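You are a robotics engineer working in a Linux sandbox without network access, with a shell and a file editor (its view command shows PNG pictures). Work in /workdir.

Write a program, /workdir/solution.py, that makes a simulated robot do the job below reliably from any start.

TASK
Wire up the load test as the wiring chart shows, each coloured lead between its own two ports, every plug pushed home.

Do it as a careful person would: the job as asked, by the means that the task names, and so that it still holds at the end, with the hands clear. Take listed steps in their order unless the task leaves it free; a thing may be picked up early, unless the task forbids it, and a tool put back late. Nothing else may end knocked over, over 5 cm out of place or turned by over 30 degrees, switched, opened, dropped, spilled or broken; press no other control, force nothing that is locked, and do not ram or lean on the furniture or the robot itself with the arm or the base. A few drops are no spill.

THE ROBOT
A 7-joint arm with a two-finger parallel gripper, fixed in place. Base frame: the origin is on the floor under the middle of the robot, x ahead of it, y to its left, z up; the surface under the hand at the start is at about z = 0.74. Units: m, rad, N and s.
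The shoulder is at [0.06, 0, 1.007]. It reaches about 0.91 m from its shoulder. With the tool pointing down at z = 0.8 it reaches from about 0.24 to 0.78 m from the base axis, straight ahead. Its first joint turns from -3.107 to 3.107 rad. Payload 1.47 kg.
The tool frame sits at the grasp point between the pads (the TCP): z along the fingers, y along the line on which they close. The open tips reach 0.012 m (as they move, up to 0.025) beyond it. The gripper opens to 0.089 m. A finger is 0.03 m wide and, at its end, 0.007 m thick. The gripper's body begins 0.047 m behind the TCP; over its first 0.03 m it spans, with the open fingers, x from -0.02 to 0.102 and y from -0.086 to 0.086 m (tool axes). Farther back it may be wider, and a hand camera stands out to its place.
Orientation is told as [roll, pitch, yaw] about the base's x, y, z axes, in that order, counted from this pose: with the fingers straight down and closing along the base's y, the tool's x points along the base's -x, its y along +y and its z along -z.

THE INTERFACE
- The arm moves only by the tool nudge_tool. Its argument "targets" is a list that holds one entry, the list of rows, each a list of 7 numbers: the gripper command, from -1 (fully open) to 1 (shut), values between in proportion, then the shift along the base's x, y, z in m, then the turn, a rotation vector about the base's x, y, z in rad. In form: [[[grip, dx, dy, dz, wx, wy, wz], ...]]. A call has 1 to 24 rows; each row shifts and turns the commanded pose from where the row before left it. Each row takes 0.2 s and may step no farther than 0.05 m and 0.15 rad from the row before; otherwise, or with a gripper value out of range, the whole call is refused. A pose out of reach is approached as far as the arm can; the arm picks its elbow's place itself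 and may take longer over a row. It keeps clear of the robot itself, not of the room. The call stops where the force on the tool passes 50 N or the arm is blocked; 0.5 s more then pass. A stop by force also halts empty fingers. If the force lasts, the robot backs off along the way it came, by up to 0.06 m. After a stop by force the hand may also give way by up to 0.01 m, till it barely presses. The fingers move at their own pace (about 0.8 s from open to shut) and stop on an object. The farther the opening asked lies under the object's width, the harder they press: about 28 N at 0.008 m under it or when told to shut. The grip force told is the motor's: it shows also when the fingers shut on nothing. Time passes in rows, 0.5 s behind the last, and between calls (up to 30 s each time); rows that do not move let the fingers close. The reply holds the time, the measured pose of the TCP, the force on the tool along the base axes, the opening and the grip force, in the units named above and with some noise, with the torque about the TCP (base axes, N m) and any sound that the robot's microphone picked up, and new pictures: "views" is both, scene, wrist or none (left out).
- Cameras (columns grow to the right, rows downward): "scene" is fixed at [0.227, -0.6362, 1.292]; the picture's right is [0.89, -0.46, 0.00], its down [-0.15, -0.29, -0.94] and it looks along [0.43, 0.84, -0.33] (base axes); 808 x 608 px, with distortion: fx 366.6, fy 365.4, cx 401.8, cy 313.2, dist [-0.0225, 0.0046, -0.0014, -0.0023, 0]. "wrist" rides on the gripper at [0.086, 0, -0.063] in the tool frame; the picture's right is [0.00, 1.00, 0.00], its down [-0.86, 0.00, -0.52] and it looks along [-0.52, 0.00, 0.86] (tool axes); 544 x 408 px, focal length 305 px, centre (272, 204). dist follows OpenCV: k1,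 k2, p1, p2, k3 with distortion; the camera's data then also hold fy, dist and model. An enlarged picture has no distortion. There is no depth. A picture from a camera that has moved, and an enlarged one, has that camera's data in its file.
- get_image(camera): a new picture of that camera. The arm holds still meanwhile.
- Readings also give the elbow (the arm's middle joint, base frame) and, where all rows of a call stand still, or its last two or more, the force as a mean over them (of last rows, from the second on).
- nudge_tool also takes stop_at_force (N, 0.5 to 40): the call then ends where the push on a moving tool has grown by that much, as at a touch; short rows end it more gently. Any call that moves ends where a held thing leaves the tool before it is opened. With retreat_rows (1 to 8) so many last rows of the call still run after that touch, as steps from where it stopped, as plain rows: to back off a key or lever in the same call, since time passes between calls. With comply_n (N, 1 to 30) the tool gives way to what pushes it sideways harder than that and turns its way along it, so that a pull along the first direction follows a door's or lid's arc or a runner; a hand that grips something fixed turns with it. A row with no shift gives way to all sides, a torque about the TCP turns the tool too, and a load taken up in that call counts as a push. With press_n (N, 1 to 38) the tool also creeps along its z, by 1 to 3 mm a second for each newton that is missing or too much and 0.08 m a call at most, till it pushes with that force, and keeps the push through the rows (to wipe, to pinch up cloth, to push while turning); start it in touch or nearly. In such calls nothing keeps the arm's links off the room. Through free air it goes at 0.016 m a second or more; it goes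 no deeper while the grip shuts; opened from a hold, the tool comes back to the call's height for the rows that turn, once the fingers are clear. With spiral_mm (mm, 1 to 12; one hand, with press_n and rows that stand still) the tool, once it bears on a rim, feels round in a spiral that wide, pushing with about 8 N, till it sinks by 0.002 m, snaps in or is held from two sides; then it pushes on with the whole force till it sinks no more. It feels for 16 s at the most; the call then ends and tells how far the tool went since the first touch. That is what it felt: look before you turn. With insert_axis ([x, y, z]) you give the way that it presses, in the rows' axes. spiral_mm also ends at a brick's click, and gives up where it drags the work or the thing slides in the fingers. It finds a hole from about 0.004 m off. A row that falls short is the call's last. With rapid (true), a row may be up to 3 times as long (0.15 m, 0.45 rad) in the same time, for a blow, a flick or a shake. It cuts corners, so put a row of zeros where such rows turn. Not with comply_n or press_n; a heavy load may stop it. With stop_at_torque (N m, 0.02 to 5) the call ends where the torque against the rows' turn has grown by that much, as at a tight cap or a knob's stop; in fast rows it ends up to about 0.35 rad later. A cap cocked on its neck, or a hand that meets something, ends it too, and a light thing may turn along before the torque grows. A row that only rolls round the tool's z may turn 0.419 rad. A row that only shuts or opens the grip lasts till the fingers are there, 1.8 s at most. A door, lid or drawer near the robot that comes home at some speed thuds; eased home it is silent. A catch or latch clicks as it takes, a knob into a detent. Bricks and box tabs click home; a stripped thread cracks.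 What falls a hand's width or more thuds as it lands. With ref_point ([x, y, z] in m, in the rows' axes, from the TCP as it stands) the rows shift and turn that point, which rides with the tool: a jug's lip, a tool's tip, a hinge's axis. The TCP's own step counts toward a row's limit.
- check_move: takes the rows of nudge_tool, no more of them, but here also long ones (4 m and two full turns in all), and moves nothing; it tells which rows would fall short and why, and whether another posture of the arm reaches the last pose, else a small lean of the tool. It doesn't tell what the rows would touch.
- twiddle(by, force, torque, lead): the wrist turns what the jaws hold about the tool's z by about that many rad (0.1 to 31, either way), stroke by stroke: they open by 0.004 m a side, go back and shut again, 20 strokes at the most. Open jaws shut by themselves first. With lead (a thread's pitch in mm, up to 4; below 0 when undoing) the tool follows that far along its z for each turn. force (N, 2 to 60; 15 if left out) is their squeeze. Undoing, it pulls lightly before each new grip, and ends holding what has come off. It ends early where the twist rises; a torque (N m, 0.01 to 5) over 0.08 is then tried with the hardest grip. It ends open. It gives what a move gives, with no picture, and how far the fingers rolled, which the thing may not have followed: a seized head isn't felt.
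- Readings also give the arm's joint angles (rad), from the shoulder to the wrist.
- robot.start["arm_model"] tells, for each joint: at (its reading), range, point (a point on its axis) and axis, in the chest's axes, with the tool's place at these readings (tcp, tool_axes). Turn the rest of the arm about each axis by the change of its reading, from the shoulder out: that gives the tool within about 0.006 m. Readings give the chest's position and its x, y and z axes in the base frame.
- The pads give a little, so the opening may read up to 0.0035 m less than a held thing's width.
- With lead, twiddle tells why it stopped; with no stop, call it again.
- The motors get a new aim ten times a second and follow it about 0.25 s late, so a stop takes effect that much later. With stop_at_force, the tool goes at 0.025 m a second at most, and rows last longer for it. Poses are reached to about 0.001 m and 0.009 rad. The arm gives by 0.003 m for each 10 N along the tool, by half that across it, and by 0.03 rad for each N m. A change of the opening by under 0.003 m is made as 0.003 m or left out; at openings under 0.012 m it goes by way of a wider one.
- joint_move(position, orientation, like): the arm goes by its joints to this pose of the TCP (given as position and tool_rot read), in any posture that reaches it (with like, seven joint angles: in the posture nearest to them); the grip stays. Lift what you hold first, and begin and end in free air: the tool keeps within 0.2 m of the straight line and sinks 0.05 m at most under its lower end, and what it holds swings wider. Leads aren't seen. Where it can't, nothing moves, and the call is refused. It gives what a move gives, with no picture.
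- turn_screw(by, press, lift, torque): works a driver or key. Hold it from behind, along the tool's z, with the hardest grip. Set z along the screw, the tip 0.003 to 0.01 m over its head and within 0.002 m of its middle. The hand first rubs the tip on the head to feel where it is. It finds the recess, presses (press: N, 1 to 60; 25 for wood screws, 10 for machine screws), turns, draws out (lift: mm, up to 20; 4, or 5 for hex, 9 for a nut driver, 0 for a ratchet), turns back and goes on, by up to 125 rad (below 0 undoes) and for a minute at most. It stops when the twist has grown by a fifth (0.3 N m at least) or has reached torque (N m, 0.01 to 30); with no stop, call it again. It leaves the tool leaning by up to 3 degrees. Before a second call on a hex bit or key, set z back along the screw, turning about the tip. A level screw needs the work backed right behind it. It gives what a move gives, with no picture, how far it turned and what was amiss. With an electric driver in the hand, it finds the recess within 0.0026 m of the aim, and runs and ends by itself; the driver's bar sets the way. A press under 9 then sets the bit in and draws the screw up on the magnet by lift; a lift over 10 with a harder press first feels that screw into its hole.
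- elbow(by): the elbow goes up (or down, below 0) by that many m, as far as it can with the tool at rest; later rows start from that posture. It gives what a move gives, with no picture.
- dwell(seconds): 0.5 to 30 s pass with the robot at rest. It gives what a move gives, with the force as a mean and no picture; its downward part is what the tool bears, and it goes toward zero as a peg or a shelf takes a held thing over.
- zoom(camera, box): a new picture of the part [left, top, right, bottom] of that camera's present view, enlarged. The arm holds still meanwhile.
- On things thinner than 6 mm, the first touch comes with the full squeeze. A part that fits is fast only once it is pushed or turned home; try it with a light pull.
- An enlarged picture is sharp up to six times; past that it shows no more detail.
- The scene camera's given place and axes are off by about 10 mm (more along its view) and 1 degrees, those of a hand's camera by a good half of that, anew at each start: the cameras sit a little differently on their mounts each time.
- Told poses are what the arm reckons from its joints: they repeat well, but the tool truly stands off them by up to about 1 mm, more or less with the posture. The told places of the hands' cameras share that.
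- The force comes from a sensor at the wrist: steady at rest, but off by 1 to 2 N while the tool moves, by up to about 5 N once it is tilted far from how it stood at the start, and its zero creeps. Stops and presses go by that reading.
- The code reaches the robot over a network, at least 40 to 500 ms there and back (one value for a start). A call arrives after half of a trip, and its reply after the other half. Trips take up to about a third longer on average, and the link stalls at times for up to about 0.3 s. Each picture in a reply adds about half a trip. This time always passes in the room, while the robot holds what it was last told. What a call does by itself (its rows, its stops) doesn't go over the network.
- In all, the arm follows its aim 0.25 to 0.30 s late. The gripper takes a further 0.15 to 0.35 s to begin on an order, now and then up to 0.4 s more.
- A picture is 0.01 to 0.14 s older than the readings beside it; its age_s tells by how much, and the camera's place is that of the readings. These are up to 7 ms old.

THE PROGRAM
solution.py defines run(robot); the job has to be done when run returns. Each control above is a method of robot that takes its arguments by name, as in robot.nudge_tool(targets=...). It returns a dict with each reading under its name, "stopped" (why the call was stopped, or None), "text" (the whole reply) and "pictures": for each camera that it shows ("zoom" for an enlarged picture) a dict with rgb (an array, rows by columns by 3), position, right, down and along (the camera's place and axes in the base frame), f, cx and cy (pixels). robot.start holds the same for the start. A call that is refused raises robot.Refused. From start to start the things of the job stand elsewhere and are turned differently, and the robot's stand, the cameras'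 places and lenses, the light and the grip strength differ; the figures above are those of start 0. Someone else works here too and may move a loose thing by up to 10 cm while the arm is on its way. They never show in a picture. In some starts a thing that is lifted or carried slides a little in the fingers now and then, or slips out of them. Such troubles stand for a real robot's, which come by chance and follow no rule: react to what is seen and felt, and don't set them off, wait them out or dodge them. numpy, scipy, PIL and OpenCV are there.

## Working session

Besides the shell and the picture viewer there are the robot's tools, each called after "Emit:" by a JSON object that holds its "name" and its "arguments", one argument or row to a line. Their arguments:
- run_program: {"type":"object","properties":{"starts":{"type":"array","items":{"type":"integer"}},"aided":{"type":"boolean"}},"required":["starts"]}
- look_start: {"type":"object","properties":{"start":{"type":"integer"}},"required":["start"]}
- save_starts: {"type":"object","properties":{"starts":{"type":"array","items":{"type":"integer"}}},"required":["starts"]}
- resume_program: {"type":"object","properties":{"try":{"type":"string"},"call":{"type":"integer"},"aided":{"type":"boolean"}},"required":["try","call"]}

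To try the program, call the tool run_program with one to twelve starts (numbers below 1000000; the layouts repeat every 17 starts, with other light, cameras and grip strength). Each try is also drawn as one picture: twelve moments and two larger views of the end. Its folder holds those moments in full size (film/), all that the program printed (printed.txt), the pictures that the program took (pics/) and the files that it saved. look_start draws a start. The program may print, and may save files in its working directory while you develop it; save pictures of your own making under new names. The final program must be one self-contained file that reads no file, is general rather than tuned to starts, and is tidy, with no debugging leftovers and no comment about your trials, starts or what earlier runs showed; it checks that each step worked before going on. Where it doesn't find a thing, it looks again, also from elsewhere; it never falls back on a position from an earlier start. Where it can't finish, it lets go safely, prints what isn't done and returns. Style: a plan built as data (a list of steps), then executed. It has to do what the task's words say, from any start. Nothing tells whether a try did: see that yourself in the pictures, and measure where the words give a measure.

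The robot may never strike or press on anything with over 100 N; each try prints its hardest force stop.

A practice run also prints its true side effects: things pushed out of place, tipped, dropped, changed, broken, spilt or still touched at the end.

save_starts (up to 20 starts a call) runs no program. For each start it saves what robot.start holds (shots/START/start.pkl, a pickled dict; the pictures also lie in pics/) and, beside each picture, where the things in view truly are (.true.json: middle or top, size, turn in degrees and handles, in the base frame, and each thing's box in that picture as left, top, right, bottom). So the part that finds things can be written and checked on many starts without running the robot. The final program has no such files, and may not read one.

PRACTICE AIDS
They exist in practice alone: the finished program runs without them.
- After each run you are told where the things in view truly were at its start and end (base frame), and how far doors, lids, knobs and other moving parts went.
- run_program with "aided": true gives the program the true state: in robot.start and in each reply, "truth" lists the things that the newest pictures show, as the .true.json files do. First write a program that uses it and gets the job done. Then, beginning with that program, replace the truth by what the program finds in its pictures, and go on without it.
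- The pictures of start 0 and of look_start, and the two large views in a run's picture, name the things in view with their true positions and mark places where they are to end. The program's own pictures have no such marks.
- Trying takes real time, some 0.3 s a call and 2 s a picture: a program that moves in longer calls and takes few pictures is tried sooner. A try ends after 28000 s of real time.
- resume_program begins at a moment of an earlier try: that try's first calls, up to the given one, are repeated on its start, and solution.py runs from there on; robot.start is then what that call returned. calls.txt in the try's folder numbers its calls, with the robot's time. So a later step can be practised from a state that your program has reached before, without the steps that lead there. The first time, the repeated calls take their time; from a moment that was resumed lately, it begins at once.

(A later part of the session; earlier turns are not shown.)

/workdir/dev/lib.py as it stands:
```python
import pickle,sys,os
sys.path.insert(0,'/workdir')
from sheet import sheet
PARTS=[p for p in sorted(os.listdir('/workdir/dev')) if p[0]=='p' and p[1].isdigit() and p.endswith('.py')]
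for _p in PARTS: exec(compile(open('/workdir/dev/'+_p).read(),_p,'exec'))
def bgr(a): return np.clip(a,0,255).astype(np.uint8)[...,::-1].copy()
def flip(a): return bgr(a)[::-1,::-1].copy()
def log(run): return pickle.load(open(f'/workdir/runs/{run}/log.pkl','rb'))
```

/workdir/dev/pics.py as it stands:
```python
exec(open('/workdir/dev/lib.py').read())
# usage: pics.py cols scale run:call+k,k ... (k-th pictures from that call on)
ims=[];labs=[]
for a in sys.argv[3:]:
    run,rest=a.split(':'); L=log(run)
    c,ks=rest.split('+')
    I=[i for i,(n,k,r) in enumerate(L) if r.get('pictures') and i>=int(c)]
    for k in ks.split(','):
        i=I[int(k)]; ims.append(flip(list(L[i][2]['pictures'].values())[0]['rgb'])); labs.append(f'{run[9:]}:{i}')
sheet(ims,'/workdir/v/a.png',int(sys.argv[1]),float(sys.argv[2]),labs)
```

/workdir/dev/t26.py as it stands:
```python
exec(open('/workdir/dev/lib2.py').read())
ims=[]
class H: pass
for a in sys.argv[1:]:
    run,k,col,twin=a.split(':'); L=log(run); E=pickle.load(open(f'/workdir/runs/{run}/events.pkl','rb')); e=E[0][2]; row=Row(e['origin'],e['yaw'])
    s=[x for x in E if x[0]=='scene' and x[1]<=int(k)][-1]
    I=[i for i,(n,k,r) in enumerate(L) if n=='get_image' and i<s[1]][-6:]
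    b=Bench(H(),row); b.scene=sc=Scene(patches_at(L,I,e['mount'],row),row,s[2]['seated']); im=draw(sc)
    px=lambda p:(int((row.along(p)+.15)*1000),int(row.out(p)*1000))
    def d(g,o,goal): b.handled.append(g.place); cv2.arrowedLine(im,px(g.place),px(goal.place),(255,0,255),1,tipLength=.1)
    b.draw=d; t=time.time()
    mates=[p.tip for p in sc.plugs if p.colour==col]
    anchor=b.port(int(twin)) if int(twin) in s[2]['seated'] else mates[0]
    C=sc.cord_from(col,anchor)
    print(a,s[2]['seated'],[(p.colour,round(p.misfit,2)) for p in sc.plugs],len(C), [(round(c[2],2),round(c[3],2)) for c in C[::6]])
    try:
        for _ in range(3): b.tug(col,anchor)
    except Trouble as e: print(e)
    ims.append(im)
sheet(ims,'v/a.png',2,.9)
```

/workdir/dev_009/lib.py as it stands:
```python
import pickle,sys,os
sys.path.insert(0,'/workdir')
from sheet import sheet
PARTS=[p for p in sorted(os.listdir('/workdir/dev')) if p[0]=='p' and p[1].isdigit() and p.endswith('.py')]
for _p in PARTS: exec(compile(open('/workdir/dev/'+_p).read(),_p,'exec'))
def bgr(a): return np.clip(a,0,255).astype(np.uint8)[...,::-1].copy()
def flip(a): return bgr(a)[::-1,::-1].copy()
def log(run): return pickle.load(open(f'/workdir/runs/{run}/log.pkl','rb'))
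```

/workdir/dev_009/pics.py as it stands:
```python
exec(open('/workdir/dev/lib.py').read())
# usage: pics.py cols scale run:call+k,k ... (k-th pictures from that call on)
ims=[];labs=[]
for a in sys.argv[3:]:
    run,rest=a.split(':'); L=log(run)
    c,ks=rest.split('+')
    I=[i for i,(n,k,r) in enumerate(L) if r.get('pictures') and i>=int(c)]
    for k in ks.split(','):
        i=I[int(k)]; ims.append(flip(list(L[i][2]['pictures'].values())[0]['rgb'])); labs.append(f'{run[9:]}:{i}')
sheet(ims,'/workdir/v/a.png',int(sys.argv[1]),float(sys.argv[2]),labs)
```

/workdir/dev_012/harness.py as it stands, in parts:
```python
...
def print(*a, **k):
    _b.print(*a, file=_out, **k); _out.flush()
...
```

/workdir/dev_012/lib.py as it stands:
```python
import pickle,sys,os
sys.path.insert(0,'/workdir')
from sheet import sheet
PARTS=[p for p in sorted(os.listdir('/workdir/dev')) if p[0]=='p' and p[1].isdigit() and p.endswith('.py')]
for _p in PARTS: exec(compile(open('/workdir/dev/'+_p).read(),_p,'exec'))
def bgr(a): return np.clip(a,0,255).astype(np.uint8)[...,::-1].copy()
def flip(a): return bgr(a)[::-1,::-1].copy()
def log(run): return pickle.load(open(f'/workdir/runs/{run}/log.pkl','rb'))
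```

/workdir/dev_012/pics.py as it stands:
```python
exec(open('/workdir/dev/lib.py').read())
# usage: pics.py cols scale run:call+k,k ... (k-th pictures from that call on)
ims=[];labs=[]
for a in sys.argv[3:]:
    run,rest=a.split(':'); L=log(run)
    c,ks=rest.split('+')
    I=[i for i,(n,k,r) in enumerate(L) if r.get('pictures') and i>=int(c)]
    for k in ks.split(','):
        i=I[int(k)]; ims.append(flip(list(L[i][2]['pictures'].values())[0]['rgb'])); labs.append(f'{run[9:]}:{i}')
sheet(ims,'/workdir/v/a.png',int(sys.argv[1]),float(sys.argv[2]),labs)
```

View /workdir/v/a.png

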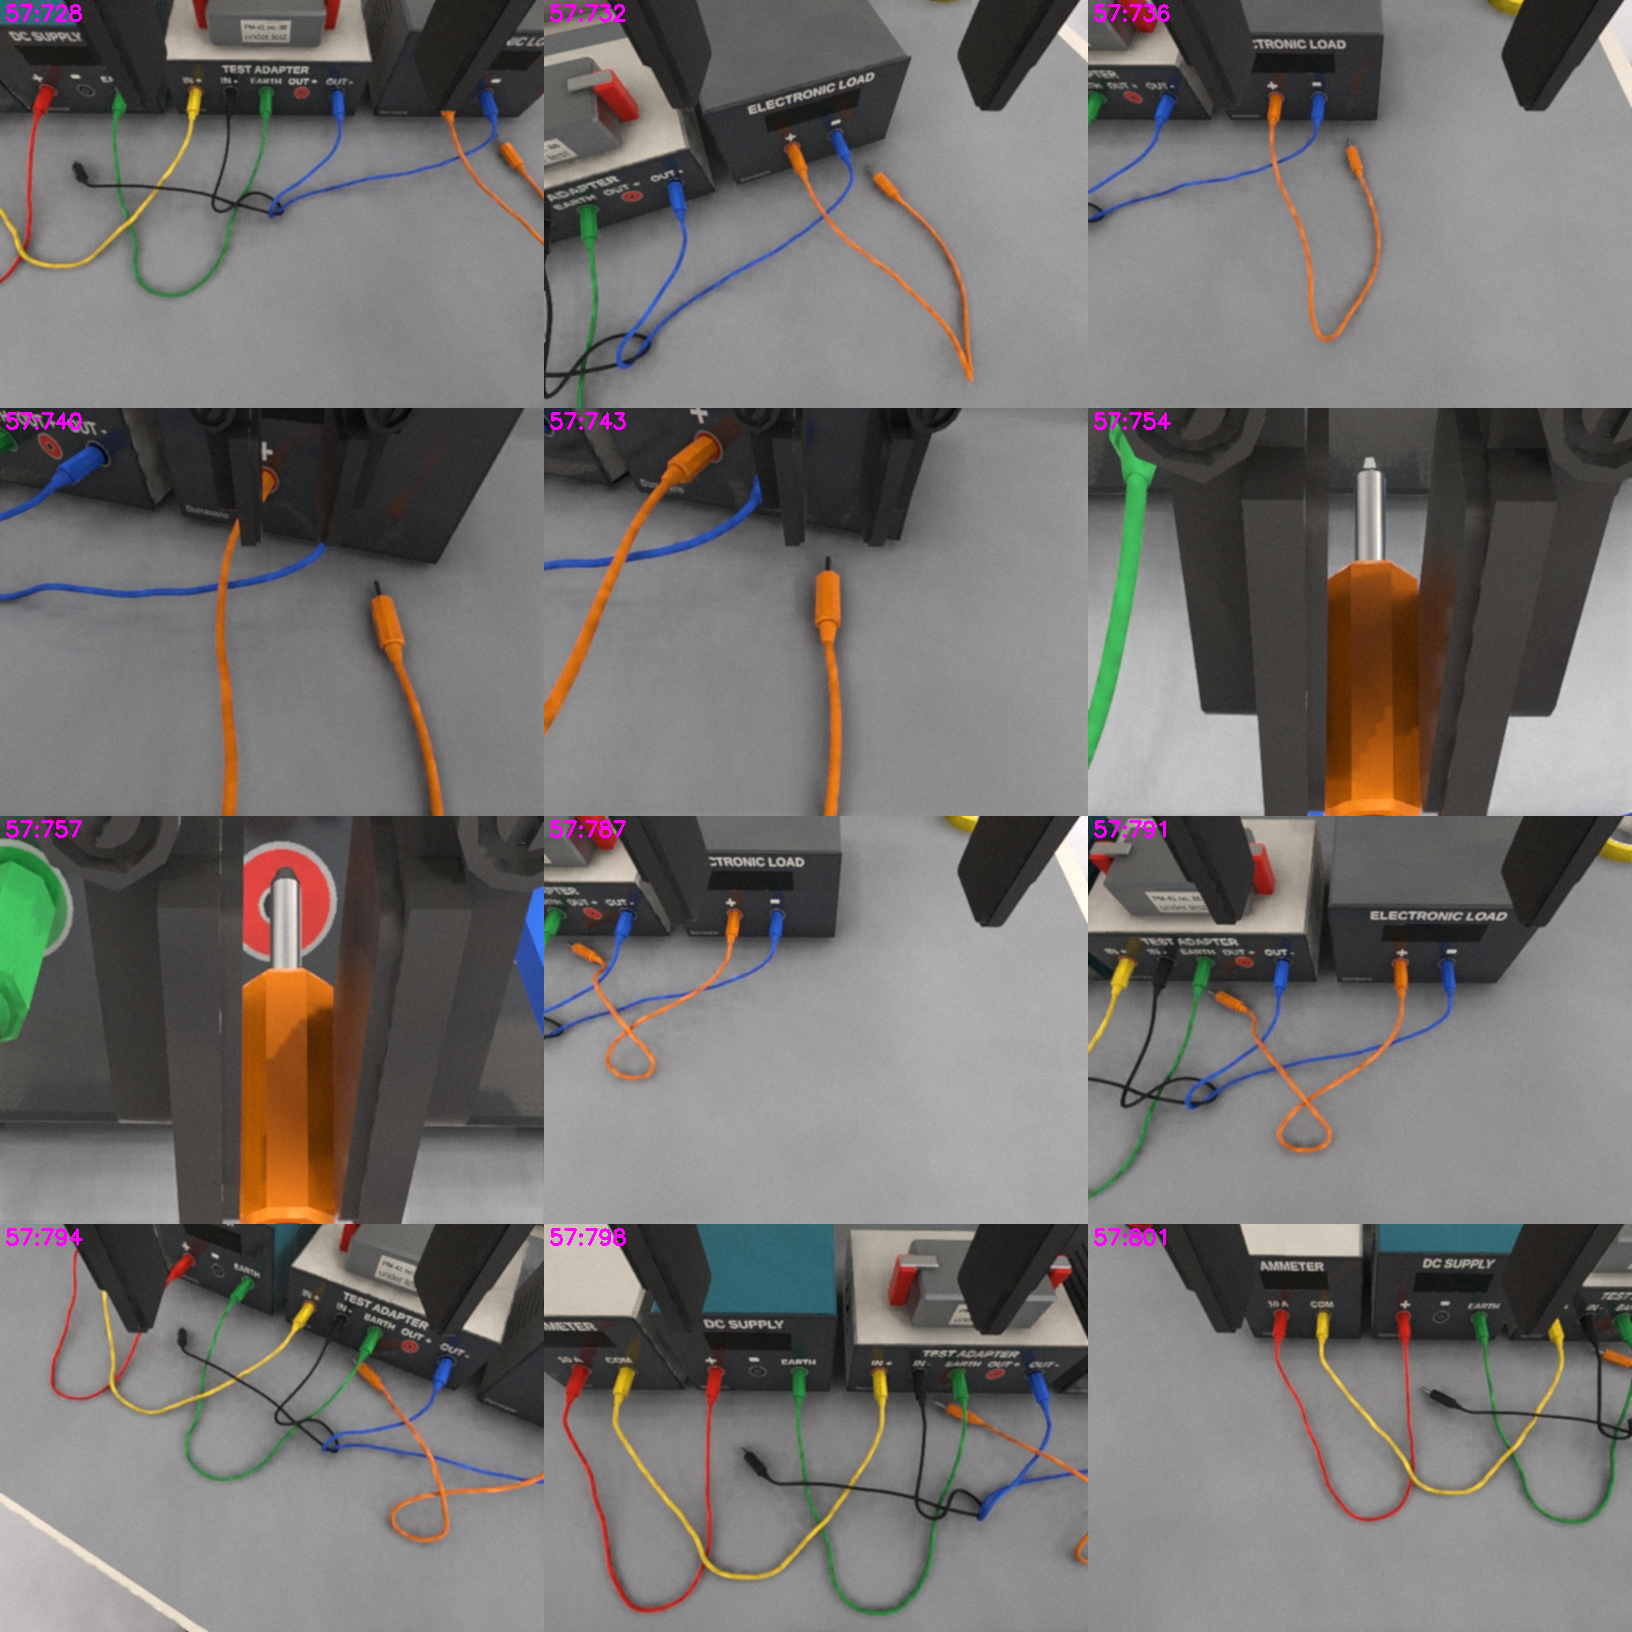

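```bash
cd /workdir && python dev/t26.py 025_start57:806:orange:10 025_start57:939:orange:10 025_start57:972:orange:10 025_start57:1002:orange:10 025_start57:1111:orange:10 025_start57:1199:orange:10 025_start57:1448:orange:10 025_start57:2206:orange:10 | cut -c1-100; cat dev/lib2.py
```

```text
025_start57:806:orange:10 {2: 'red', 4: 'green', 11: 'blue', 10: 'orange', 5: 'yellow', 0: 'red', 7:
025_start57:939:orange:10 {2: 'red', 4: 'green', 11: 'blue', 10: 'orange', 5: 'yellow', 0: 'red', 7:
025_start57:972:orange:10 {2: 'red', 4: 'green', 11: 'blue', 10: 'orange', 5: 'yellow', 0: 'red', 7:
025_start57:1002:orange:10 {2: 'red', 4: 'green', 11: 'blue', 10: 'orange', 5: 'yellow', 0: 'red', 7
025_start57:1111:orange:10 {2: 'red', 4: 'green', 11: 'blue', 10: 'orange', 5: 'yellow', 0: 'red', 7
025_start57:1199:orange:10 {2: 'red', 4: 'green', 11: 'blue', 10: 'orange', 5: 'yellow', 0: 'red', 7
025_start57:1448:orange:10 {2: 'red', 4: 'green', 11: 'blue', 10: 'orange', 5: 'yellow', 0: 'red', 7
025_start57:2206:orange:10 {2: 'red', 4: 'green', 11: 'blue', 10: 'orange', 5: 'yellow', 0: 'red', 7
the lead lies where the hand cannot take it
exec(open('dev/lib.py').read())
import time
cal=pickle.load(open('dev/cal006.pkl','rb'))
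def mk(L,i,m):
    v=View(L[i][2]['pictures']['wrist'],m)
    r=[r for n,k,r in L[:i] if 'tool_rot' in r][-1]
    p=Pose(np.array(r['position']),Rotation.from_euler("xyz", r["tool_rot"]).as_matrix() @ tool_axes(0.0))
    for side in (-1,1): v.hide(p.point((FINGER_OUTLINE + [0, r['opening'] / 2, -0.012*(r['opening']/.089)**3]) * [1, side, 1]))
    return v
PAL=np.array([[0,0,255],[0,128,255],[0,255,255],[0,200,0],[255,80,0],[0,0,0]])
def show(p):
    im=200*(1-p.cover[...,None])+p.cover[...,None]*PAL[p.colour]; im[~p.valid]=(200,150,200); return im.astype(np.uint8)
def dev(*a): pass
def draw(sc,extra=()):
    row=sc.row; im=np.full((340,1000,3),200,np.uint8)
    px=lambda p:(int((row.along(p)+.15)*1000),int(row.out(p)*1000))
    for k in np.argsort(sc.points[:,2]):
        p=sc.points[k]; c=PAL[COLOURS.index(sc.colours[k])].tolist()
        if sc.raised[k]: cv2.circle(im,px(p),1,c,-1)
        else: cv2.circle(im,px(p),1,[int(.45*x+.55*200) for x in c],-1)
    for p in sc.plugs:
        n=sc.around(p).over_plug(p)
        cv2.putText(im,str(n),(px(p.tip)[0]-8,px(p.tip)[1]-4),0,.45,(255,0,255) if n>3 else (255,255,255),1)
        for q,y in sc.cord_behind(p): cv2.circle(im,px(q),1,(255,255,255),-1)
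    return im
def patches_at(L,I,m,row): 
    return [bench_patch(v,row,row.point(row.along(v.place),.15),.27,.001) for v in (mk(L,i,m) for i in I)]
```

View /workdir/v/a.png

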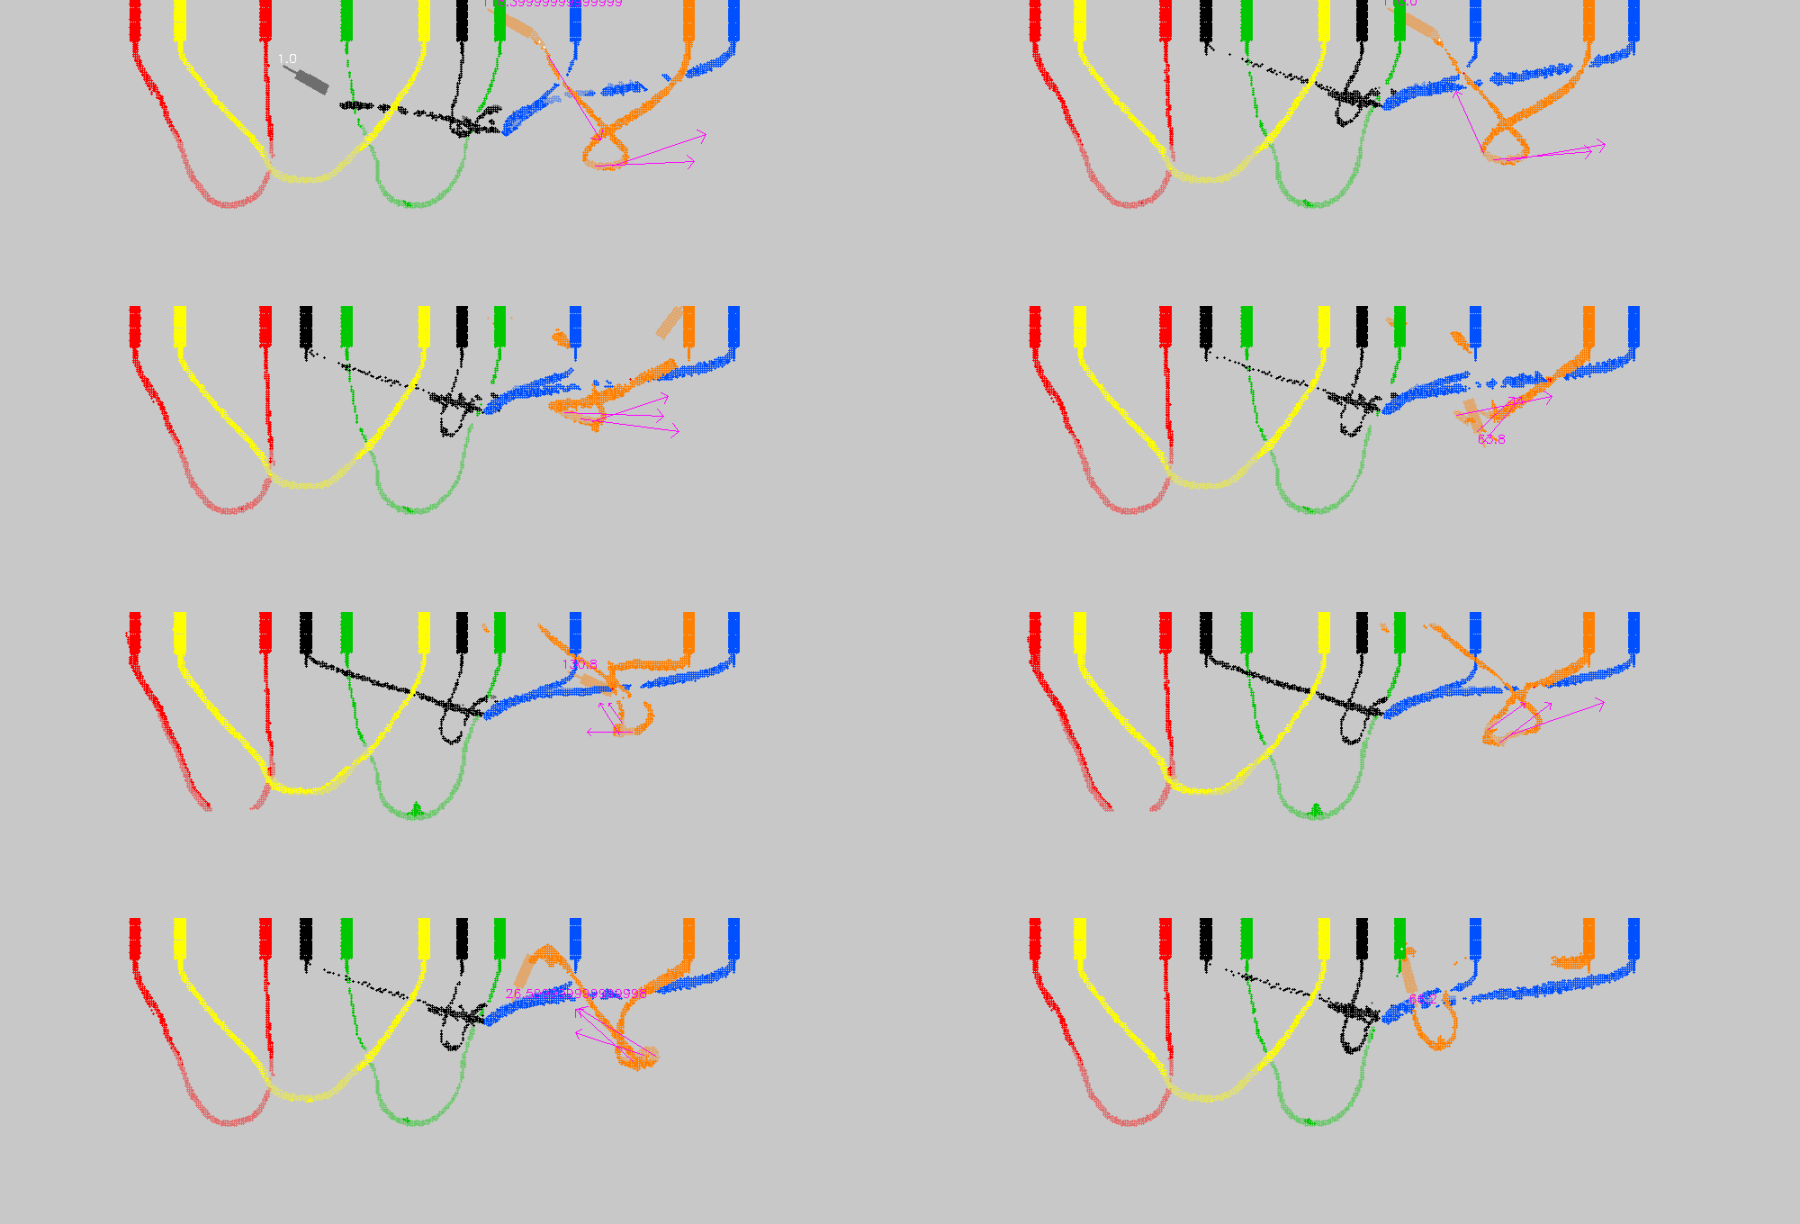

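```bash
cd /workdir && awk '/\[346\]/{f=1} f{print} /\[385\]/{exit}' runs/025_start61/out.txt | cut -c1-230; python dev/pics.py 4 0.8 025_start61:346+0,1,2,3 025_start61:455+0,1,2,3,4,5,6,7
```

```text
   [346] t=622.5 joint  {'position': [0.3943741760639489, 0.13339381687902657, 1.007], 'orientation': [0.0, -0.15, -0.07041140558132292], 'like': [0.3795885944186771, -0.3, 0.0, 2.2, 0.0, 1.0, -2.7]} -> [0.394, 0.1336, 1.0081] [0.
   [347] t=625.5 nudge [  63.1   24.8 -164.1]  -> [0.4569, 0.1584, 0.8427] [0.0, -0.138, 0.503] F[-0.7, 0.1, 0.2] o0.02 g0.1 q7=-3.072 ez=1.297 
   [348] check_move  every row is in reach
   [349] t=627.0 dwell  {'seconds': 0.5} -> [0.4571, 0.1584, 0.8428] [0.0, -0.138, 0.504] F[-0.7, 0.2, 0.0] o0.02 g0.2 q7=-3.072 ez=1.297  mean force: [-0.71, 0.14, 0.07]
   [350] get_image  
   [351] t=628.6 nudge [ 28.6 -52.7 -18.8]  -> [0.4855, 0.1057, 0.8229] [0.0, -0.138, 0.501] F[-0.6, 0.6, 0.5] o0.02 g0.1 q7=-3.025 ez=1.2813 
   [352] t=629.9 dwell  {'seconds': 0.5} -> [0.4858, 0.1057, 0.8239] [-0.002, -0.138, 0.499] F[-0.6, 0.0, 0.0] o0.02 g0.0 q7=-3.023 ez=1.2811  mean force: [-0.64, 0.12, 0.01]
   [353] get_image  
>> measure [299.6, 120.0, 0.0] yaw 29 misfit 0.03 moved 6.0
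   [354] t=633.5 nudge [ -6.1   0.3 -48.9] {'stop_at_force': 7.0} -> [0.4796, 0.1066, 0.7742] [0.0, -0.136, 0.499] F[-0.7, 0.2, 0.2] o0.02 g0.1 q7=-2.759 ez=1.2522 
   [355] t=635.5 nudge [ 0.1 -0.6 -8.2] {'stop_at_force': 4.0} -> [0.4793, 0.1057, 0.7666] [0.0, -0.145, 0.497] F[-0.7, 0.3, 0.2] o0.02 g0.0 q7=-2.731 ez=1.2491 
   [356] t=636.4 nudge [0.  0.  0.5]  -> [0.4793, 0.1057, 0.7666] [0.0, -0.145, 0.497] F[-0.6, 0.4, 0.3] o0.02 g0.0 q7=-2.733 ez=1.2491 
>> touch -2.4
   [357] t=637.8 nudge [0. 0. 0.]  -> [0.4793, 0.1057, 0.7666] [0.0, -0.145, 0.489] F[-0.7, 0.1, 0.2] o0.0124 g27.9 q7=-2.723 ez=1.2491  mean force: [-0.74, 0.19, 0.26]
   [358] t=638.9 nudge [0. 0. 0.]  -> [0.4793, 0.1057, 0.7666] [0.0, -0.145, 0.489] F[-0.6, 0.0, 0.1] o0.0124 g27.6 q7=-2.723 ez=1.2491  mean force: [-0.77, 0.02, 0.23]
>> grasped dz -2.4 tip [-39.6, 0.0, 25.8] tilt 8.3 open 0.0124
   [359] t=642.9 nudge [ 0.   0.  77.6] {'stop_at_force': 7.0} -> [0.4797, 0.1049, 0.8433] [0.0, -0.148, 0.489] F[-0.5, 0.3, -0.4] o0.0124 g27.6 q7=-2.855 ez=1.2651 
   [360] t=646.7 nudge [-5.3 70.  14.6] {'stop_at_force': 7.0} -> [0.4728, 0.176, 0.8587] [0.0, 0.213, 0.002] F[-0.6, -0.4, 0.3] o0.0124 g27.8 q7=-2.414 ez=1.2488 
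   [361] t=648.0 dwell  {'seconds': 0.5} -> [0.4727, 0.1759, 0.8586] [0.0, 0.211, 0.002] F[-0.9, -0.4, 0.2] o0.0124 g27.7 q7=-2.414 ez=1.2488  mean force: [-0.96, -0.47, 0.2]
   [362] zoom [185, 272, 366, 408] 
>> inspect 2 [0.7, 0.0, 0.2] 0.1
   [363] t=653.1 nudge [ 76.7  -1.2 -49.2] {'stop_at_force': 7.0} -> [0.5503, 0.1751, 0.81] [0.003, -0.146, -0.003] F[-0.7, -0.1, 0.4] o0.0124 g27.8 q7=-2.203 ez=1.238 
   [364] t=654.4 dwell  {'seconds': 0.5} -> [0.5501, 0.1749, 0.8099] [0.003, -0.146, -0.003] F[-0.7, -0.1, 0.5] o0.0124 g27.4 q7=-2.203 ez=1.238  mean force: [-0.7, -0.1, 0.33]
   [365] zoom [184, 272, 365, 408] 
>> port r 0.0 u 0.0 match 0.14
   [366] t=655.9 nudge [ 9.3 -0.2 -0.5] {'stop_at_force': 7.0} -> [0.5587, 0.1739, 0.8087] [0.003, -0.143, -0.003] F[-2.6, 0.4, -0.3] o0.0124 g27.6 q7=-2.211 ez=1.2328 
   [367] t=657.2 nudge [3.7 0.8 0.7] {'stop_at_force': 7.0} -> [0.5586, 0.1743, 0.809] [-0.005, -0.145, -0.005] F[-3.0, -0.3, 0.7] o0.0124 g27.8 q7=-2.203 ez=1.2331 stopped in row 1: the force on the tool changed by as much as was
>> shift [235.5, 39.7] -0.2 -> [235.6, 79.7] 0.0 putdown
   [368] t=659.8 nudge [-39.5  -0.1   0. ] {'stop_at_force': 7.0} -> [0.5195, 0.1743, 0.8089] [0.004, -0.143, -0.005] F[-0.5, 0.1, 0.2] o0.0124 g27.8 q7=-2.168 ez=1.25 
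   [369] t=662.0 nudge [  0.    0.  -33.9] {'stop_at_force': 7.0} -> [0.5199, 0.1738, 0.7751] [0.004, -0.143, -0.005] F[-0.7, 0.0, 0.5] o0.0124 g28.1 q7=-2.1 ez=1.2359 
   [370] t=664.2 nudge [-0.4  0.5 -9.1] {'stop_at_force': 4.0} -> [0.5191, 0.1747, 0.7659] [0.002, -0.143, -0.005] F[-0.4, 0.1, 0.4] o0.0124 g28.1 q7=-2.073 ez=1.2321 
   [371] t=665.2 nudge [0.  0.  0.5]  -> [0.5191, 0.1747, 0.7661] [0.004, -0.143, -0.005] F[-0.4, 0.0, 0.4] o0.0124 g28.4 q7=-2.075 ez=1.2321 
>> touch -3.1
   [372] t=667.0 nudge [0. 0. 0.]  -> [0.5191, 0.1747, 0.7661] [0.004, -0.143, -0.005] F[-0.5, 0.1, 0.4] o0.0204 g0.0 q7=-2.075 ez=1.2321  mean force: [-0.52, 0.1, 0.43]
   [373] t=669.0 nudge [ 0.  0. 30.] {'stop_at_force': 7.0} -> [0.5188, 0.1748, 0.7963] [0.004, -0.143, -0.005] F[-0.6, 0.2, 0.6] o0.0204 g0.1 q7=-2.136 ez=1.245 
   [374] t=672.4 nudge [ 0.   0.  63.7] {'stop_at_force': 7.0} -> [0.5192, 0.1744, 0.8602] [0.004, -0.145, -0.006] F[-0.6, -0.1, 0.4] o0.0204 g0.1 q7=-2.286 ez=1.269 
   [375] t=674.4 nudge [0. 0. 0.]  -> [0.519, 0.1745, 0.8601] [0.004, -0.145, 0.002] F[-0.5, 0.2, 0.4] o0.0884 g0.0 q7=-2.293 ez=1.2691  mean force: [-0.44, 0.22, 0.36]
TROUBLE (x) the lead did not follow
   [376] t=675.8 nudge [  0.    0.  109.9]  -> [0.5189, 0.175, 0.9696] [0.009, -0.141, 0.0] F[-0.5, 0.0, 0.2] o0.0884 g0.0 q7=-2.447 ez=1.287 
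   [377] t=678.4 joint  {'position': [0.30791986490651624, 0.26102823714061035, 1.007], 'orientation': [0.0, -0.15, 0.36114828370023405], 'like': [0.8111482837002341, -0.3, 0.0, 2.2, 0.0, 1.0, -2.7]} -> [0.3077, 0.2612, 1.0067] [0
   [378] t=680.6 nudge [179.6 188.7 -10. ]  -> [0.488, 0.4504, 0.9972] [-0.004, 0.103, -0.007] F[-1.1, -0.3, 0.9] o0.0884 g0.0 q7=-2.393 ez=1.2129 
   [379] t=681.8 dwell  {'seconds': 0.5} -> [0.4878, 0.4502, 0.9969] [-0.002, 0.101, -0.007] F[-0.6, -0.2, 0.3] o0.0884 g0.0 q7=-2.395 ez=1.214  mean force: [-0.66, -0.19, 0.37]
   [380] get_image  
   [381] t=684.1 nudge [ -70.9 -140.1   -0.2]  -> [0.4164, 0.3102, 0.9973] [-0.002, 0.107, 0.003] F[-0.7, -0.5, 0.2] o0.0884 g0.1 q7=-2.489 ez=1.2959 
   [382] t=685.3 dwell  {'seconds': 0.5} -> [0.4165, 0.3107, 0.9972] [-0.002, 0.107, 0.005] F[-0.6, -0.4, 0.2] o0.0884 g0.0 q7=-2.489 ez=1.2963  mean force: [-0.64, -0.41, 0.19]
   [383] get_image  
   [384] t=687.6 nudge [  80.  -160.8   -0.5]  -> [0.4969, 0.1493, 0.997] [0.002, 0.108, -0.007] F[-0.7, 0.1, 0.4] o0.0884 g0.1 q7=-2.843 ez=1.2979 
   [385] t=688.8 dwell  {'seconds': 0.5} -> [0.4967, 0.1495, 0.9969] [0.0, 0.107, -0.009] F[-0.6, 0.1, 0.3] o0.0884 g0.0 q7=-2.84 ez=1.2979  mean force: [-0.68, 0.1, 0.35]
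```

View /workdir/v/a.png

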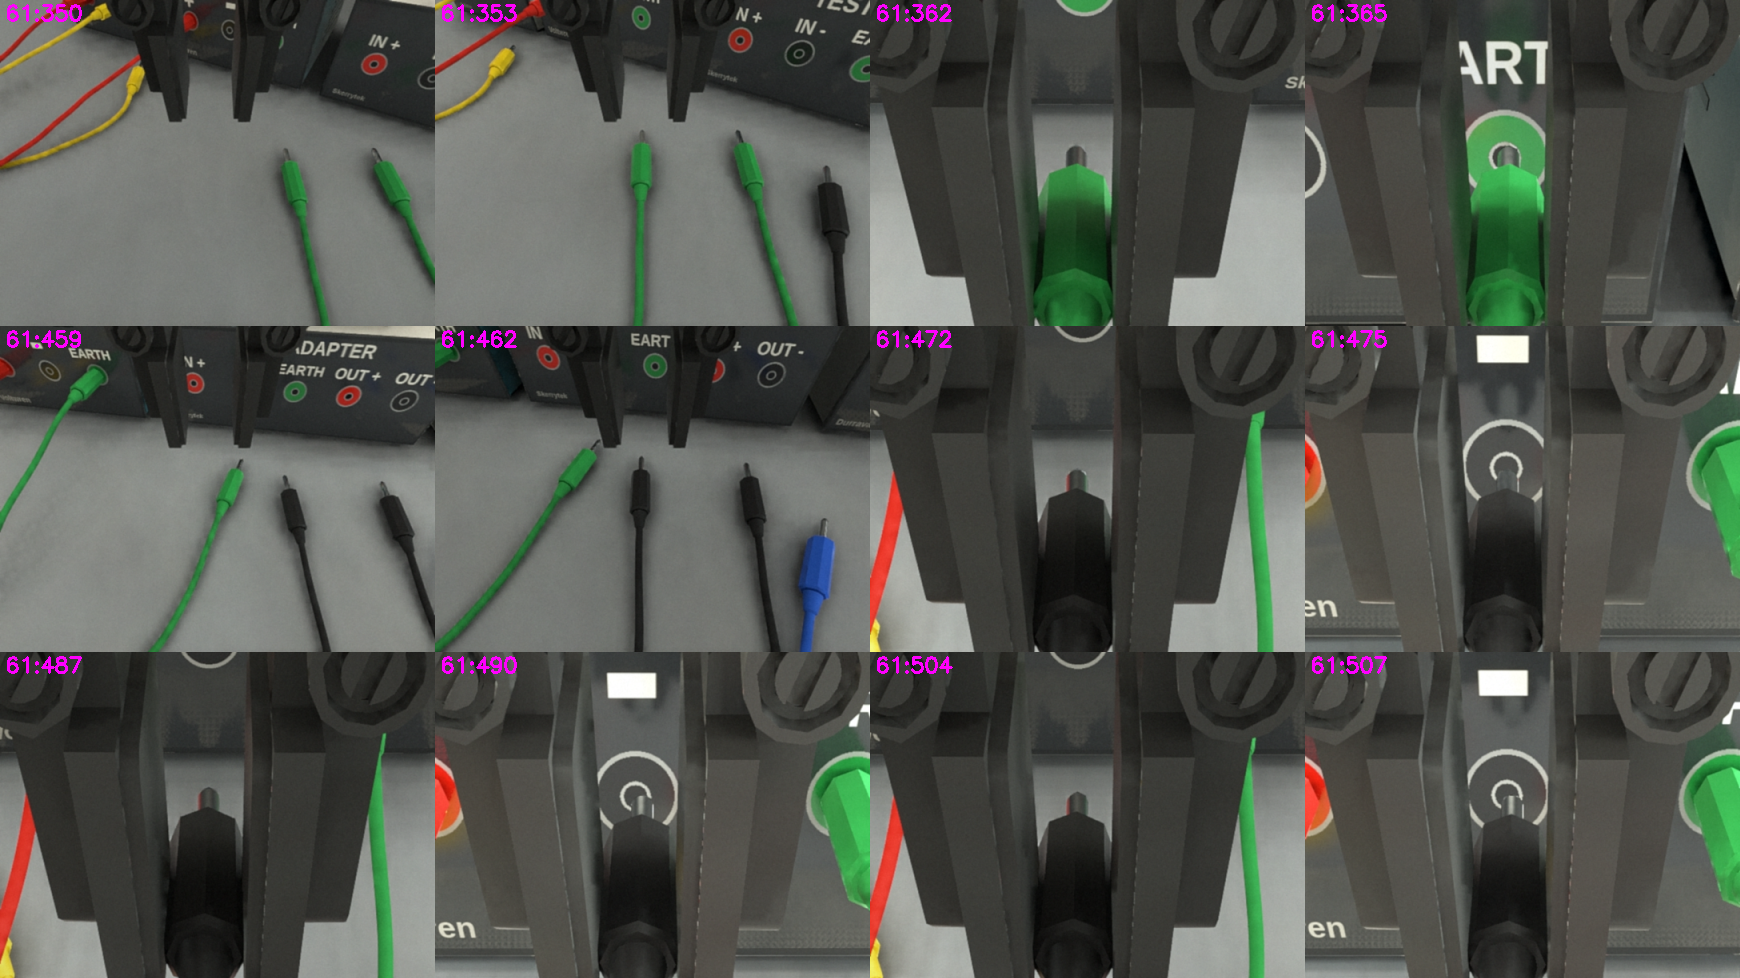

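```bash
cd /workdir && python dev/rep.py 025_start61 | cut -c1-420; grep -n 'row \[' runs/025_start61/out.txt; cat dev/p3_row.py dev/p4_cal.py
```

```text
== 025_start61 steps 23 shifts 5 SEATED 12 gaps [1.5, 1.0, 1.5, 0.5, 1.0, 1.0, 0.5, 0.5, 1.0, 0.0, 1.5, 0.5] real 2928
yel1  #53 (55,100,0) y29 m0.07 landed 36.0 dz1.4 dz1.4 t8 o12.4 I2 [1.8,0.0,0.0] -0.5 P-0.6,-0.2,0.75 S fr14 F19 d15.6 r-0.3 u0.3 G0.5
red0  #113 (154,145,0) y30 m0.04 dz0.6 t8 o12.4 I2 [1.6,0.0,0.1] -0.4 P-0.6,0.1,0.75 S fr11 F11 d13.7 r-0.2 u0.7 G1.0
ora10 #172 (725,123,0) y15 m0.06 dz0.9 t8 o12.4 I2 [2.5,-0.2,0.4] -0.3 P0.3,-0.1,0.72 S fr11 F16 d14.2 r0.3 u0.2 G1.5
blu11 #230 (584,128,0) y-12 m0.03 dz0.4 t8 o12.4 I2 [1.5,-0.2,0.3] -0.1 P0.7,-0.3,0.74 S fr3 F9 d16.4 r-0.1 u0.4 G0.5
red2  #288 (224,106,0) y-19 m0.05 dz0.7 t8 o12.8 I2 [2.4,-0.2,0.1] -0.5 P-0.6,-0.4,0.77 S fr19 F19 d13.7 r0.0 u0.6 G1.0
gre4  #346 (300,120,0) y29 m0.03 dz-2.4 t8 o12.4 I2 [0.7,0.0,0.2] 0.1 P0.0,0.0,0.14 shift [235,39] -0 -> [235,79] 0 putdown the lead did not follow
gre4  #397 (236,73,0) y-0 m0.02 dz0.9 t8 o12.4 I2 [2.1,-0.2,0.2] -0.4 P-0.4,-0.5,0.72 S fr13 F13 d14.0 r-0.1 u0.8 G1.0
bla3  #455 (408,94,0) y9 m0.04 dz-2.6 t8 o12.4 I2 [0.3,0.0,0.2] 0.1 P0.0,0.0,0.14 U fr0 F18 d-5.7 r-0.6 u-1.3 I2 [-0.5,0.0,-0.5] -0.6 P0.0,0.0,0.17 U fr0 F19 d2.1 r-0.2 u-0.5 I2 [0.1,0.0,0.2] 0.3 P0.0,0.0,0.16 U fr0 F22 d1.5 r-0.8 u1.2 I2 [-0.2,-0.6,0.1] 0.2 P0.0,0.0,0.15 U fr0 F25 d1.4 r-0.4 u-3.4 shift [189,57] -0 -> [189,84] 0 putdown dz-2.8 the pin did not find the socket
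gre7  #566 (363,76,0) y-10 m0.02 dz0.4 t8 o12.4 I2 [1.1,-0.4,0.5] 0.4 P0.3,-0.9,0.74 S fr5 F9 d15.7 r0.2 u0.2 G0.0
bla3  #626 (195,78,0) y24 m0.05 dz0.7 t8 o12.4 I2 [1.7,0.2,-3.4] -5.5 P-0.3,-0.9,0.75 S fr21 F26 d15.8 r-0.2 u0.1 G0.0
bla6  #686 (481,84,0) y0 m0.05 dz0.1 t8 o12.8 I2 [0.9,-0.4,0.6] 0.6 P-0.9,-2.0,0.78 S fr17 F22 d15.5 r0.2 u-0.2 G-0.5
ora8  #746  shift [651,131] -17 -> [580,102] 0 (41,0.014,0) dz0.4 dz-2.2
ora8  #780 (578,101,0) y3 m0.05 landed 36.0 dz0.7 dz0.7 t8 o12.4 I2 [2.1,0.0,1.3] 1.3 P-0.0,-0.4,0.77 S fr12 F17 d15.6 r-0.5 u-0.7 G1.0
blu9  #841  shift [336,124] 56 -> [315,103] 17 (15,0.02,0) dz0.4 dz-1.4
blu9  #877 (317,100,0) y36 m0.03 landed 36.0 dz0.5 dz0.5 t8 o12.8 shift [451,124] 7 -> [442,134] 0 putdown dz3.6 the lead did not follow
blu9  #920 (427,137,7) y14 m0.07 dz-2.4 t8 o12.8 shift [447,131] 8 -> [437,122] 8 putdown the lead did not follow
yel5  #963  shift [117,65] 29 -> [96,86] 0 (5,0.02,0) dz0.9 dz-0.4
yel5  #996 (97,87,0) y19 m0.07 landed 36.0 dz1.5 dz1.5 t8 o12.4 I2 [1.9,0.0,0.9] 0.7 P-0.7,-0.8,0.74 S fr6 F11 d15.3 r0.0 u0.1 G1.0
blu9  #1056  shift [435,120] 10 -> [460,180] 17 (15,0.02,0) dz0.6 dz-1.0
blu9  #1089 (432,129,0) y14 m0.08 landed 24.0 dz0.4 dz0.4 t8 o12.4 shift [443,126] 10 -> [469,188] 0 putdown dz4.2 the lead did not follow
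blu9  #1132 (432,133,4) y17 m0.05 landed 36.0 dz0.6 dz0.6 t8 o12.8 shift [442,129] 12 -> [462,179] 17 putdown dz5.7 the lead did not follow
blu9  #1175  shift TUG shift [454,178] -> [530,257] 85 dz0.2 dz-2.5
blu9  #1210 (493,216,0) y38 m0.01 dz-0.3 t8 o12.4 I2 [0.9,-0.2,0.7] 0.7 P0.1,-0.5,0.75 S fr7 F10 d15.4 r0.1 u-0.1 G0.0
31:>> row [0.6083507550251918, 0.40957882159601183, 0.7893406939746914] -0.0025113460164514615 mount [-1.4, -2.8, 9.2, -11.1, -9.8, 3.0]
def coloured_rings(view):
    """Small red or green spots on a dark ground, as (colour, place at the height of the ports)."""
    rgb = blur(view.rgb, 1.0)
    rgb = rgb * np.median(rgb) / np.median(rgb.reshape(-1, 3), axis=0)
    red, green, blue = np.moveaxis(rgb, -1, 0)
    bright = rgb.max(axis=-1)
    circle = np.stack([np.cos(np.arange(16) * np.pi / 8), np.sin(np.arange(16) * np.pi / 8)], axis=1)
    spots = []
    for colour, excess, least in (("red", red - np.maximum(green, blue), 0.22),
                                  ("green", green - np.maximum(red, blue), 0.12)):
        _, _, stats, middles = cv2.connectedComponentsWithStats((excess > least * (bright + 25)).astype(np.uint8))
        for (_, _, width, height, area), middle in zip(stats[1:], middles[1:]):
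            place = view.on_plane(middle, UP * (BENCH_Z + PORT_HEIGHT))
            depth = (place - view.place) @ view.axes[:, 2]
            if not 0.1 < depth < 1.1 or area < 5:
                continue
            size = 0.015 * view.f / depth
            around = ndimage.map_coordinates(bright, (middle + 1.1 * size * circle).T[::-1], order=1, mode="nearest")
            if 0.35 * size < max(width, height) < 1.6 * size and np.median(around) < 0.8 * np.median(bright):
                spots.append((colour, place))
    return spots


def match_row(spots):
    """The row that most of the spots agree with, and how many of its coloured ports were seen."""
    wanted = [(port[2], port[3]) for port in PORTS if port[2] != "black"]
    if len(spots) < 2:
        return None, 0
    places = np.array([place for _, place in spots])
    alike = np.array([[colour == seen for seen, _ in spots] for colour, _ in wanted])
    alongs = np.array([along for _, along in wanted])
    best = (0.0, None, 0)
    for a, b in itertools.combinations(range(len(wanted)), 2):
        for i, j in itertools.product(np.flatnonzero(alike[a]), np.flatnonzero(alike[b])):
            span = places[j] - places[i]
            if abs(np.linalg.norm(span) / (alongs[b] - alongs[a]) - 1) > 0.08:
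                continue
            middle = (places[i] + places[j]) / 2 - unit(span) * (alongs[a] + alongs[b]) / 2
            row = Row(middle, np.arctan2(span[1], span[0]) + np.pi / 2)
            gaps = np.linalg.norm(row.point(alongs)[:, None] - places, axis=-1)
            gaps = np.where(alike, gaps, 1.0).min(axis=1)
            score = np.maximum(0, 1 - (gaps / 0.03) ** 2).sum()
            if score > best[0] and row.out(SHOULDER) > 0.3:
                best = (score, row, int((gaps < 0.025).sum()))
    return best[1:]


def find_row(hand):
    """Looks round until the whole row of ports has been seen."""
    spots, row, count = [], None, 0
    for radius, height in ((0.30, 1.08), (0.36, 1.02)):
        for bearing in np.radians([20, 55, -15, 90, -50]):
            place = SHOULDER + radius * heading(bearing - hand.side * 0.26)
            hand.travel(Pose(place, tool_axes(bearing, 0.6)).at_height(height))
            spots += coloured_rings(hand.look())
            row, count = match_row(spots)
            if count == 7:
                return row
    if count < 5:
        raise Trouble("the instruments were not found")
    return row


RING_RADII = (0.0028, 0.009)


def find_ring(view, row, guess, search, half_width=0.012):
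    """The pixel of the middle of the port's two white rings within `search` of the guess, and the match."""
    cell = 0.00025
    steps = np.arange(-int((search + 0.012) / cell), int((search + 0.012) / cell) + 1) * cell
    patch = view.sample(grid(guess, row.right, -UP, steps, steps)).min(axis=-1)
    inner = np.arange(-48, 49) * cell
    radius = np.hypot(inner[:, None], inner)
    width = np.hypot(0.0004, 1.0 * np.linalg.norm(guess - view.place) / view.f)
    rings = sum(np.exp(-0.5 * ((radius - ring) / width) ** 2) for ring in RING_RADII).astype(np.float32)
    cut = 48 - round(half_width / cell)
    patch, rings = patch[:, cut:patch.shape[1] - cut], rings[:, cut:97 - cut]
    (column, line), match = peak(cv2.matchTemplate(patch, rings, cv2.TM_CCOEFF_NORMED))
    found = guess + (steps[48] + column * cell) * row.right - (steps[48] + line * cell) * UP
    return view.project(found), match


def fit_row(views, sightings, row, mount):
    """The row and the camera's mount that explain the sightings (view, port, pixel), and each one's miss in mm."""
    def misses(x):
        ports = Row(x[6:9], x[9]).point(PORT_ALONG)
        for view in views:
            view.remount(x[:6])
        return np.array([(view.project(ports[port]) - pixel) * np.linalg.norm(ports[port] - view.place) / view.f
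                         for view, port, pixel in sightings]) * 1000

    def residuals(x):
        return np.concatenate([misses(x).ravel(), x[:3] / 0.03, x[3:6] / 0.05])

    x = least_squares(residuals, np.r_[mount, row.origin, row.yaw], loss="soft_l1", f_scale=0.4, x_scale=0.001).x
    return Row(x[6:9], x[9]), x[:6], np.linalg.norm(misses(x), axis=1)


def solve_row(views, row, mount):
    """Fits first to the coloured spots, then to the white rings; gives the row, the mount and the good sightings."""
    ports = row.point(PORT_ALONG)
    sightings = [(view, port, view.project(place))
                 for view in views for colour, place in coloured_rings(view) for port in range(len(PORTS))
                 if PORTS[port][2] == colour and np.linalg.norm(place - ports[port]) < 0.05]
    for search in (0.005, 0.002, None):
        if len(sightings) < 10:
            return row, mount, 0
        row, mount, misses = fit_row(views, sightings, row, mount)
        if search is None:
            return row, mount, int((misses < 1.5).sum())
        sightings = []
        for view, (port, place) in itertools.product(views, enumerate(row.point(PORT_ALONG))):
            if view.shows(place, 12) and np.linalg.norm(place - view.place) < 0.45:
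                pixel, match = find_ring(view, row, place, search)
                if match > 0.55:
                    sightings.append((view, port, pixel))


def calibrate(hand, row):
    """Views the ports from several sides to learn where the row stands and how the camera sits."""
    def stations(distance):
        left = [(0.08, -5, 12, 0), (0.12, -5, 40, -22), (0.22, -28, 18, 22)]
        right = [(0.45, 28, 18, -22), (0.55, 5, 40, 22), (0.58, 5, 12, 0)]
        for along, yaw, tilt, lean in (left + right)[::-hand.side]:
            axes = tool_axes(row.yaw + np.radians(yaw), np.radians(tilt), np.radians(lean))
            yield looking_at(row.point(along), distance, axes)

    views = []
    for distance in (0.24, 0.28):
        for pose in list(stations(distance)):
            if hand.travel(pose):
                views.append(hand.look())
        found, mount, good = solve_row(views, row, hand.mount)
        if good >= 22 and len(views) >= 5:
            hand.mount = mount
            return found
    raise Trouble("the ports could not be measured")
```

```bash
cd /workdir && cat runs/025_start61/printed.txt | head -30; python - <<'E'
import pickle,numpy as np
L=pickle.load(open('runs/025_start61/log.pkl','rb'))
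last=None
for i,(n,k,r) in enumerate(L):
    if 'chest position' in r:
        c=(tuple(r['chest position']),str(r['chest axes']))
        if c!=last and (last is None or np.abs(np.array(c[0])-last[0]).max()>0.0006): print(i,c)
        last=c
for i in (60,300,353,365,462,475,600,800): 
    r=[r for n,k,r in L[:i] if 'joint angles' in r][-1]; print(i,r['joint angles'],r['elbow'],r['position'])
E
```

```text
0 ((0.0, 0.0001, 1.007), '[[1.0, -0.0002, 0.0], [0.0002, 1.0, 0.0], [0.0, 0.0, 1.0]]')
535 ((0.0, 0.0001, 1.007), '[[1.0, 0.0, 0.0], [0.0, 1.0, 0.0], [0.0, 0.0, 1.0]]')
659 ((0.0002, -0.0, 1.0068), '[[1.0, 0.0, 0.0], [0.0, 1.0, 0.0], [0.0, 0.0, 1.0]]')
60 [0.726, 0.403, -0.056, 1.988, -0.012, 0.616, -2.965] [0.184, 0.1058, 1.2562] [0.5019, 0.3473, 0.8241]
300 [0.698, 0.319, -0.258, 2.332, -0.037, 0.398, -2.328] [0.1758, 0.0799, 1.269] [0.4932, 0.1889, 0.7697]
353 [2.011, -0.323, -1.812, 2.445, -0.538, 0.546, -3.023] [0.1511, -0.073, 1.2811] [0.4858, 0.1057, 0.8239]
365 [2.543, -0.571, -2.143, 2.114, -0.834, 0.719, -2.203] [0.2361, -0.066, 1.238] [0.5501, 0.1749, 0.8099]
462 [1.693, -0.764, -1.676, 2.349, -1.07, 0.857, -2.574] [0.137, -0.1991, 1.2151] [0.5092, -0.0024, 0.824]
475 [2.555, -0.766, -1.998, 2.021, -1.038, 0.89, -2.021] [0.269, -0.0809, 1.2031] [0.5487, 0.2204, 0.8079]
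600 [-0.506, 0.262, 0.52, 2.197, -0.237, 0.585, -2.958] [0.1771, -0.035, 1.2779] [0.5701, 0.004, 0.8389]
800 [0.017, 0.237, -0.093, 2.306, 0.077, 0.438, 3.011] [0.18, -0.003, 1.2801] [0.5509, -0.0373, 0.8097]
```

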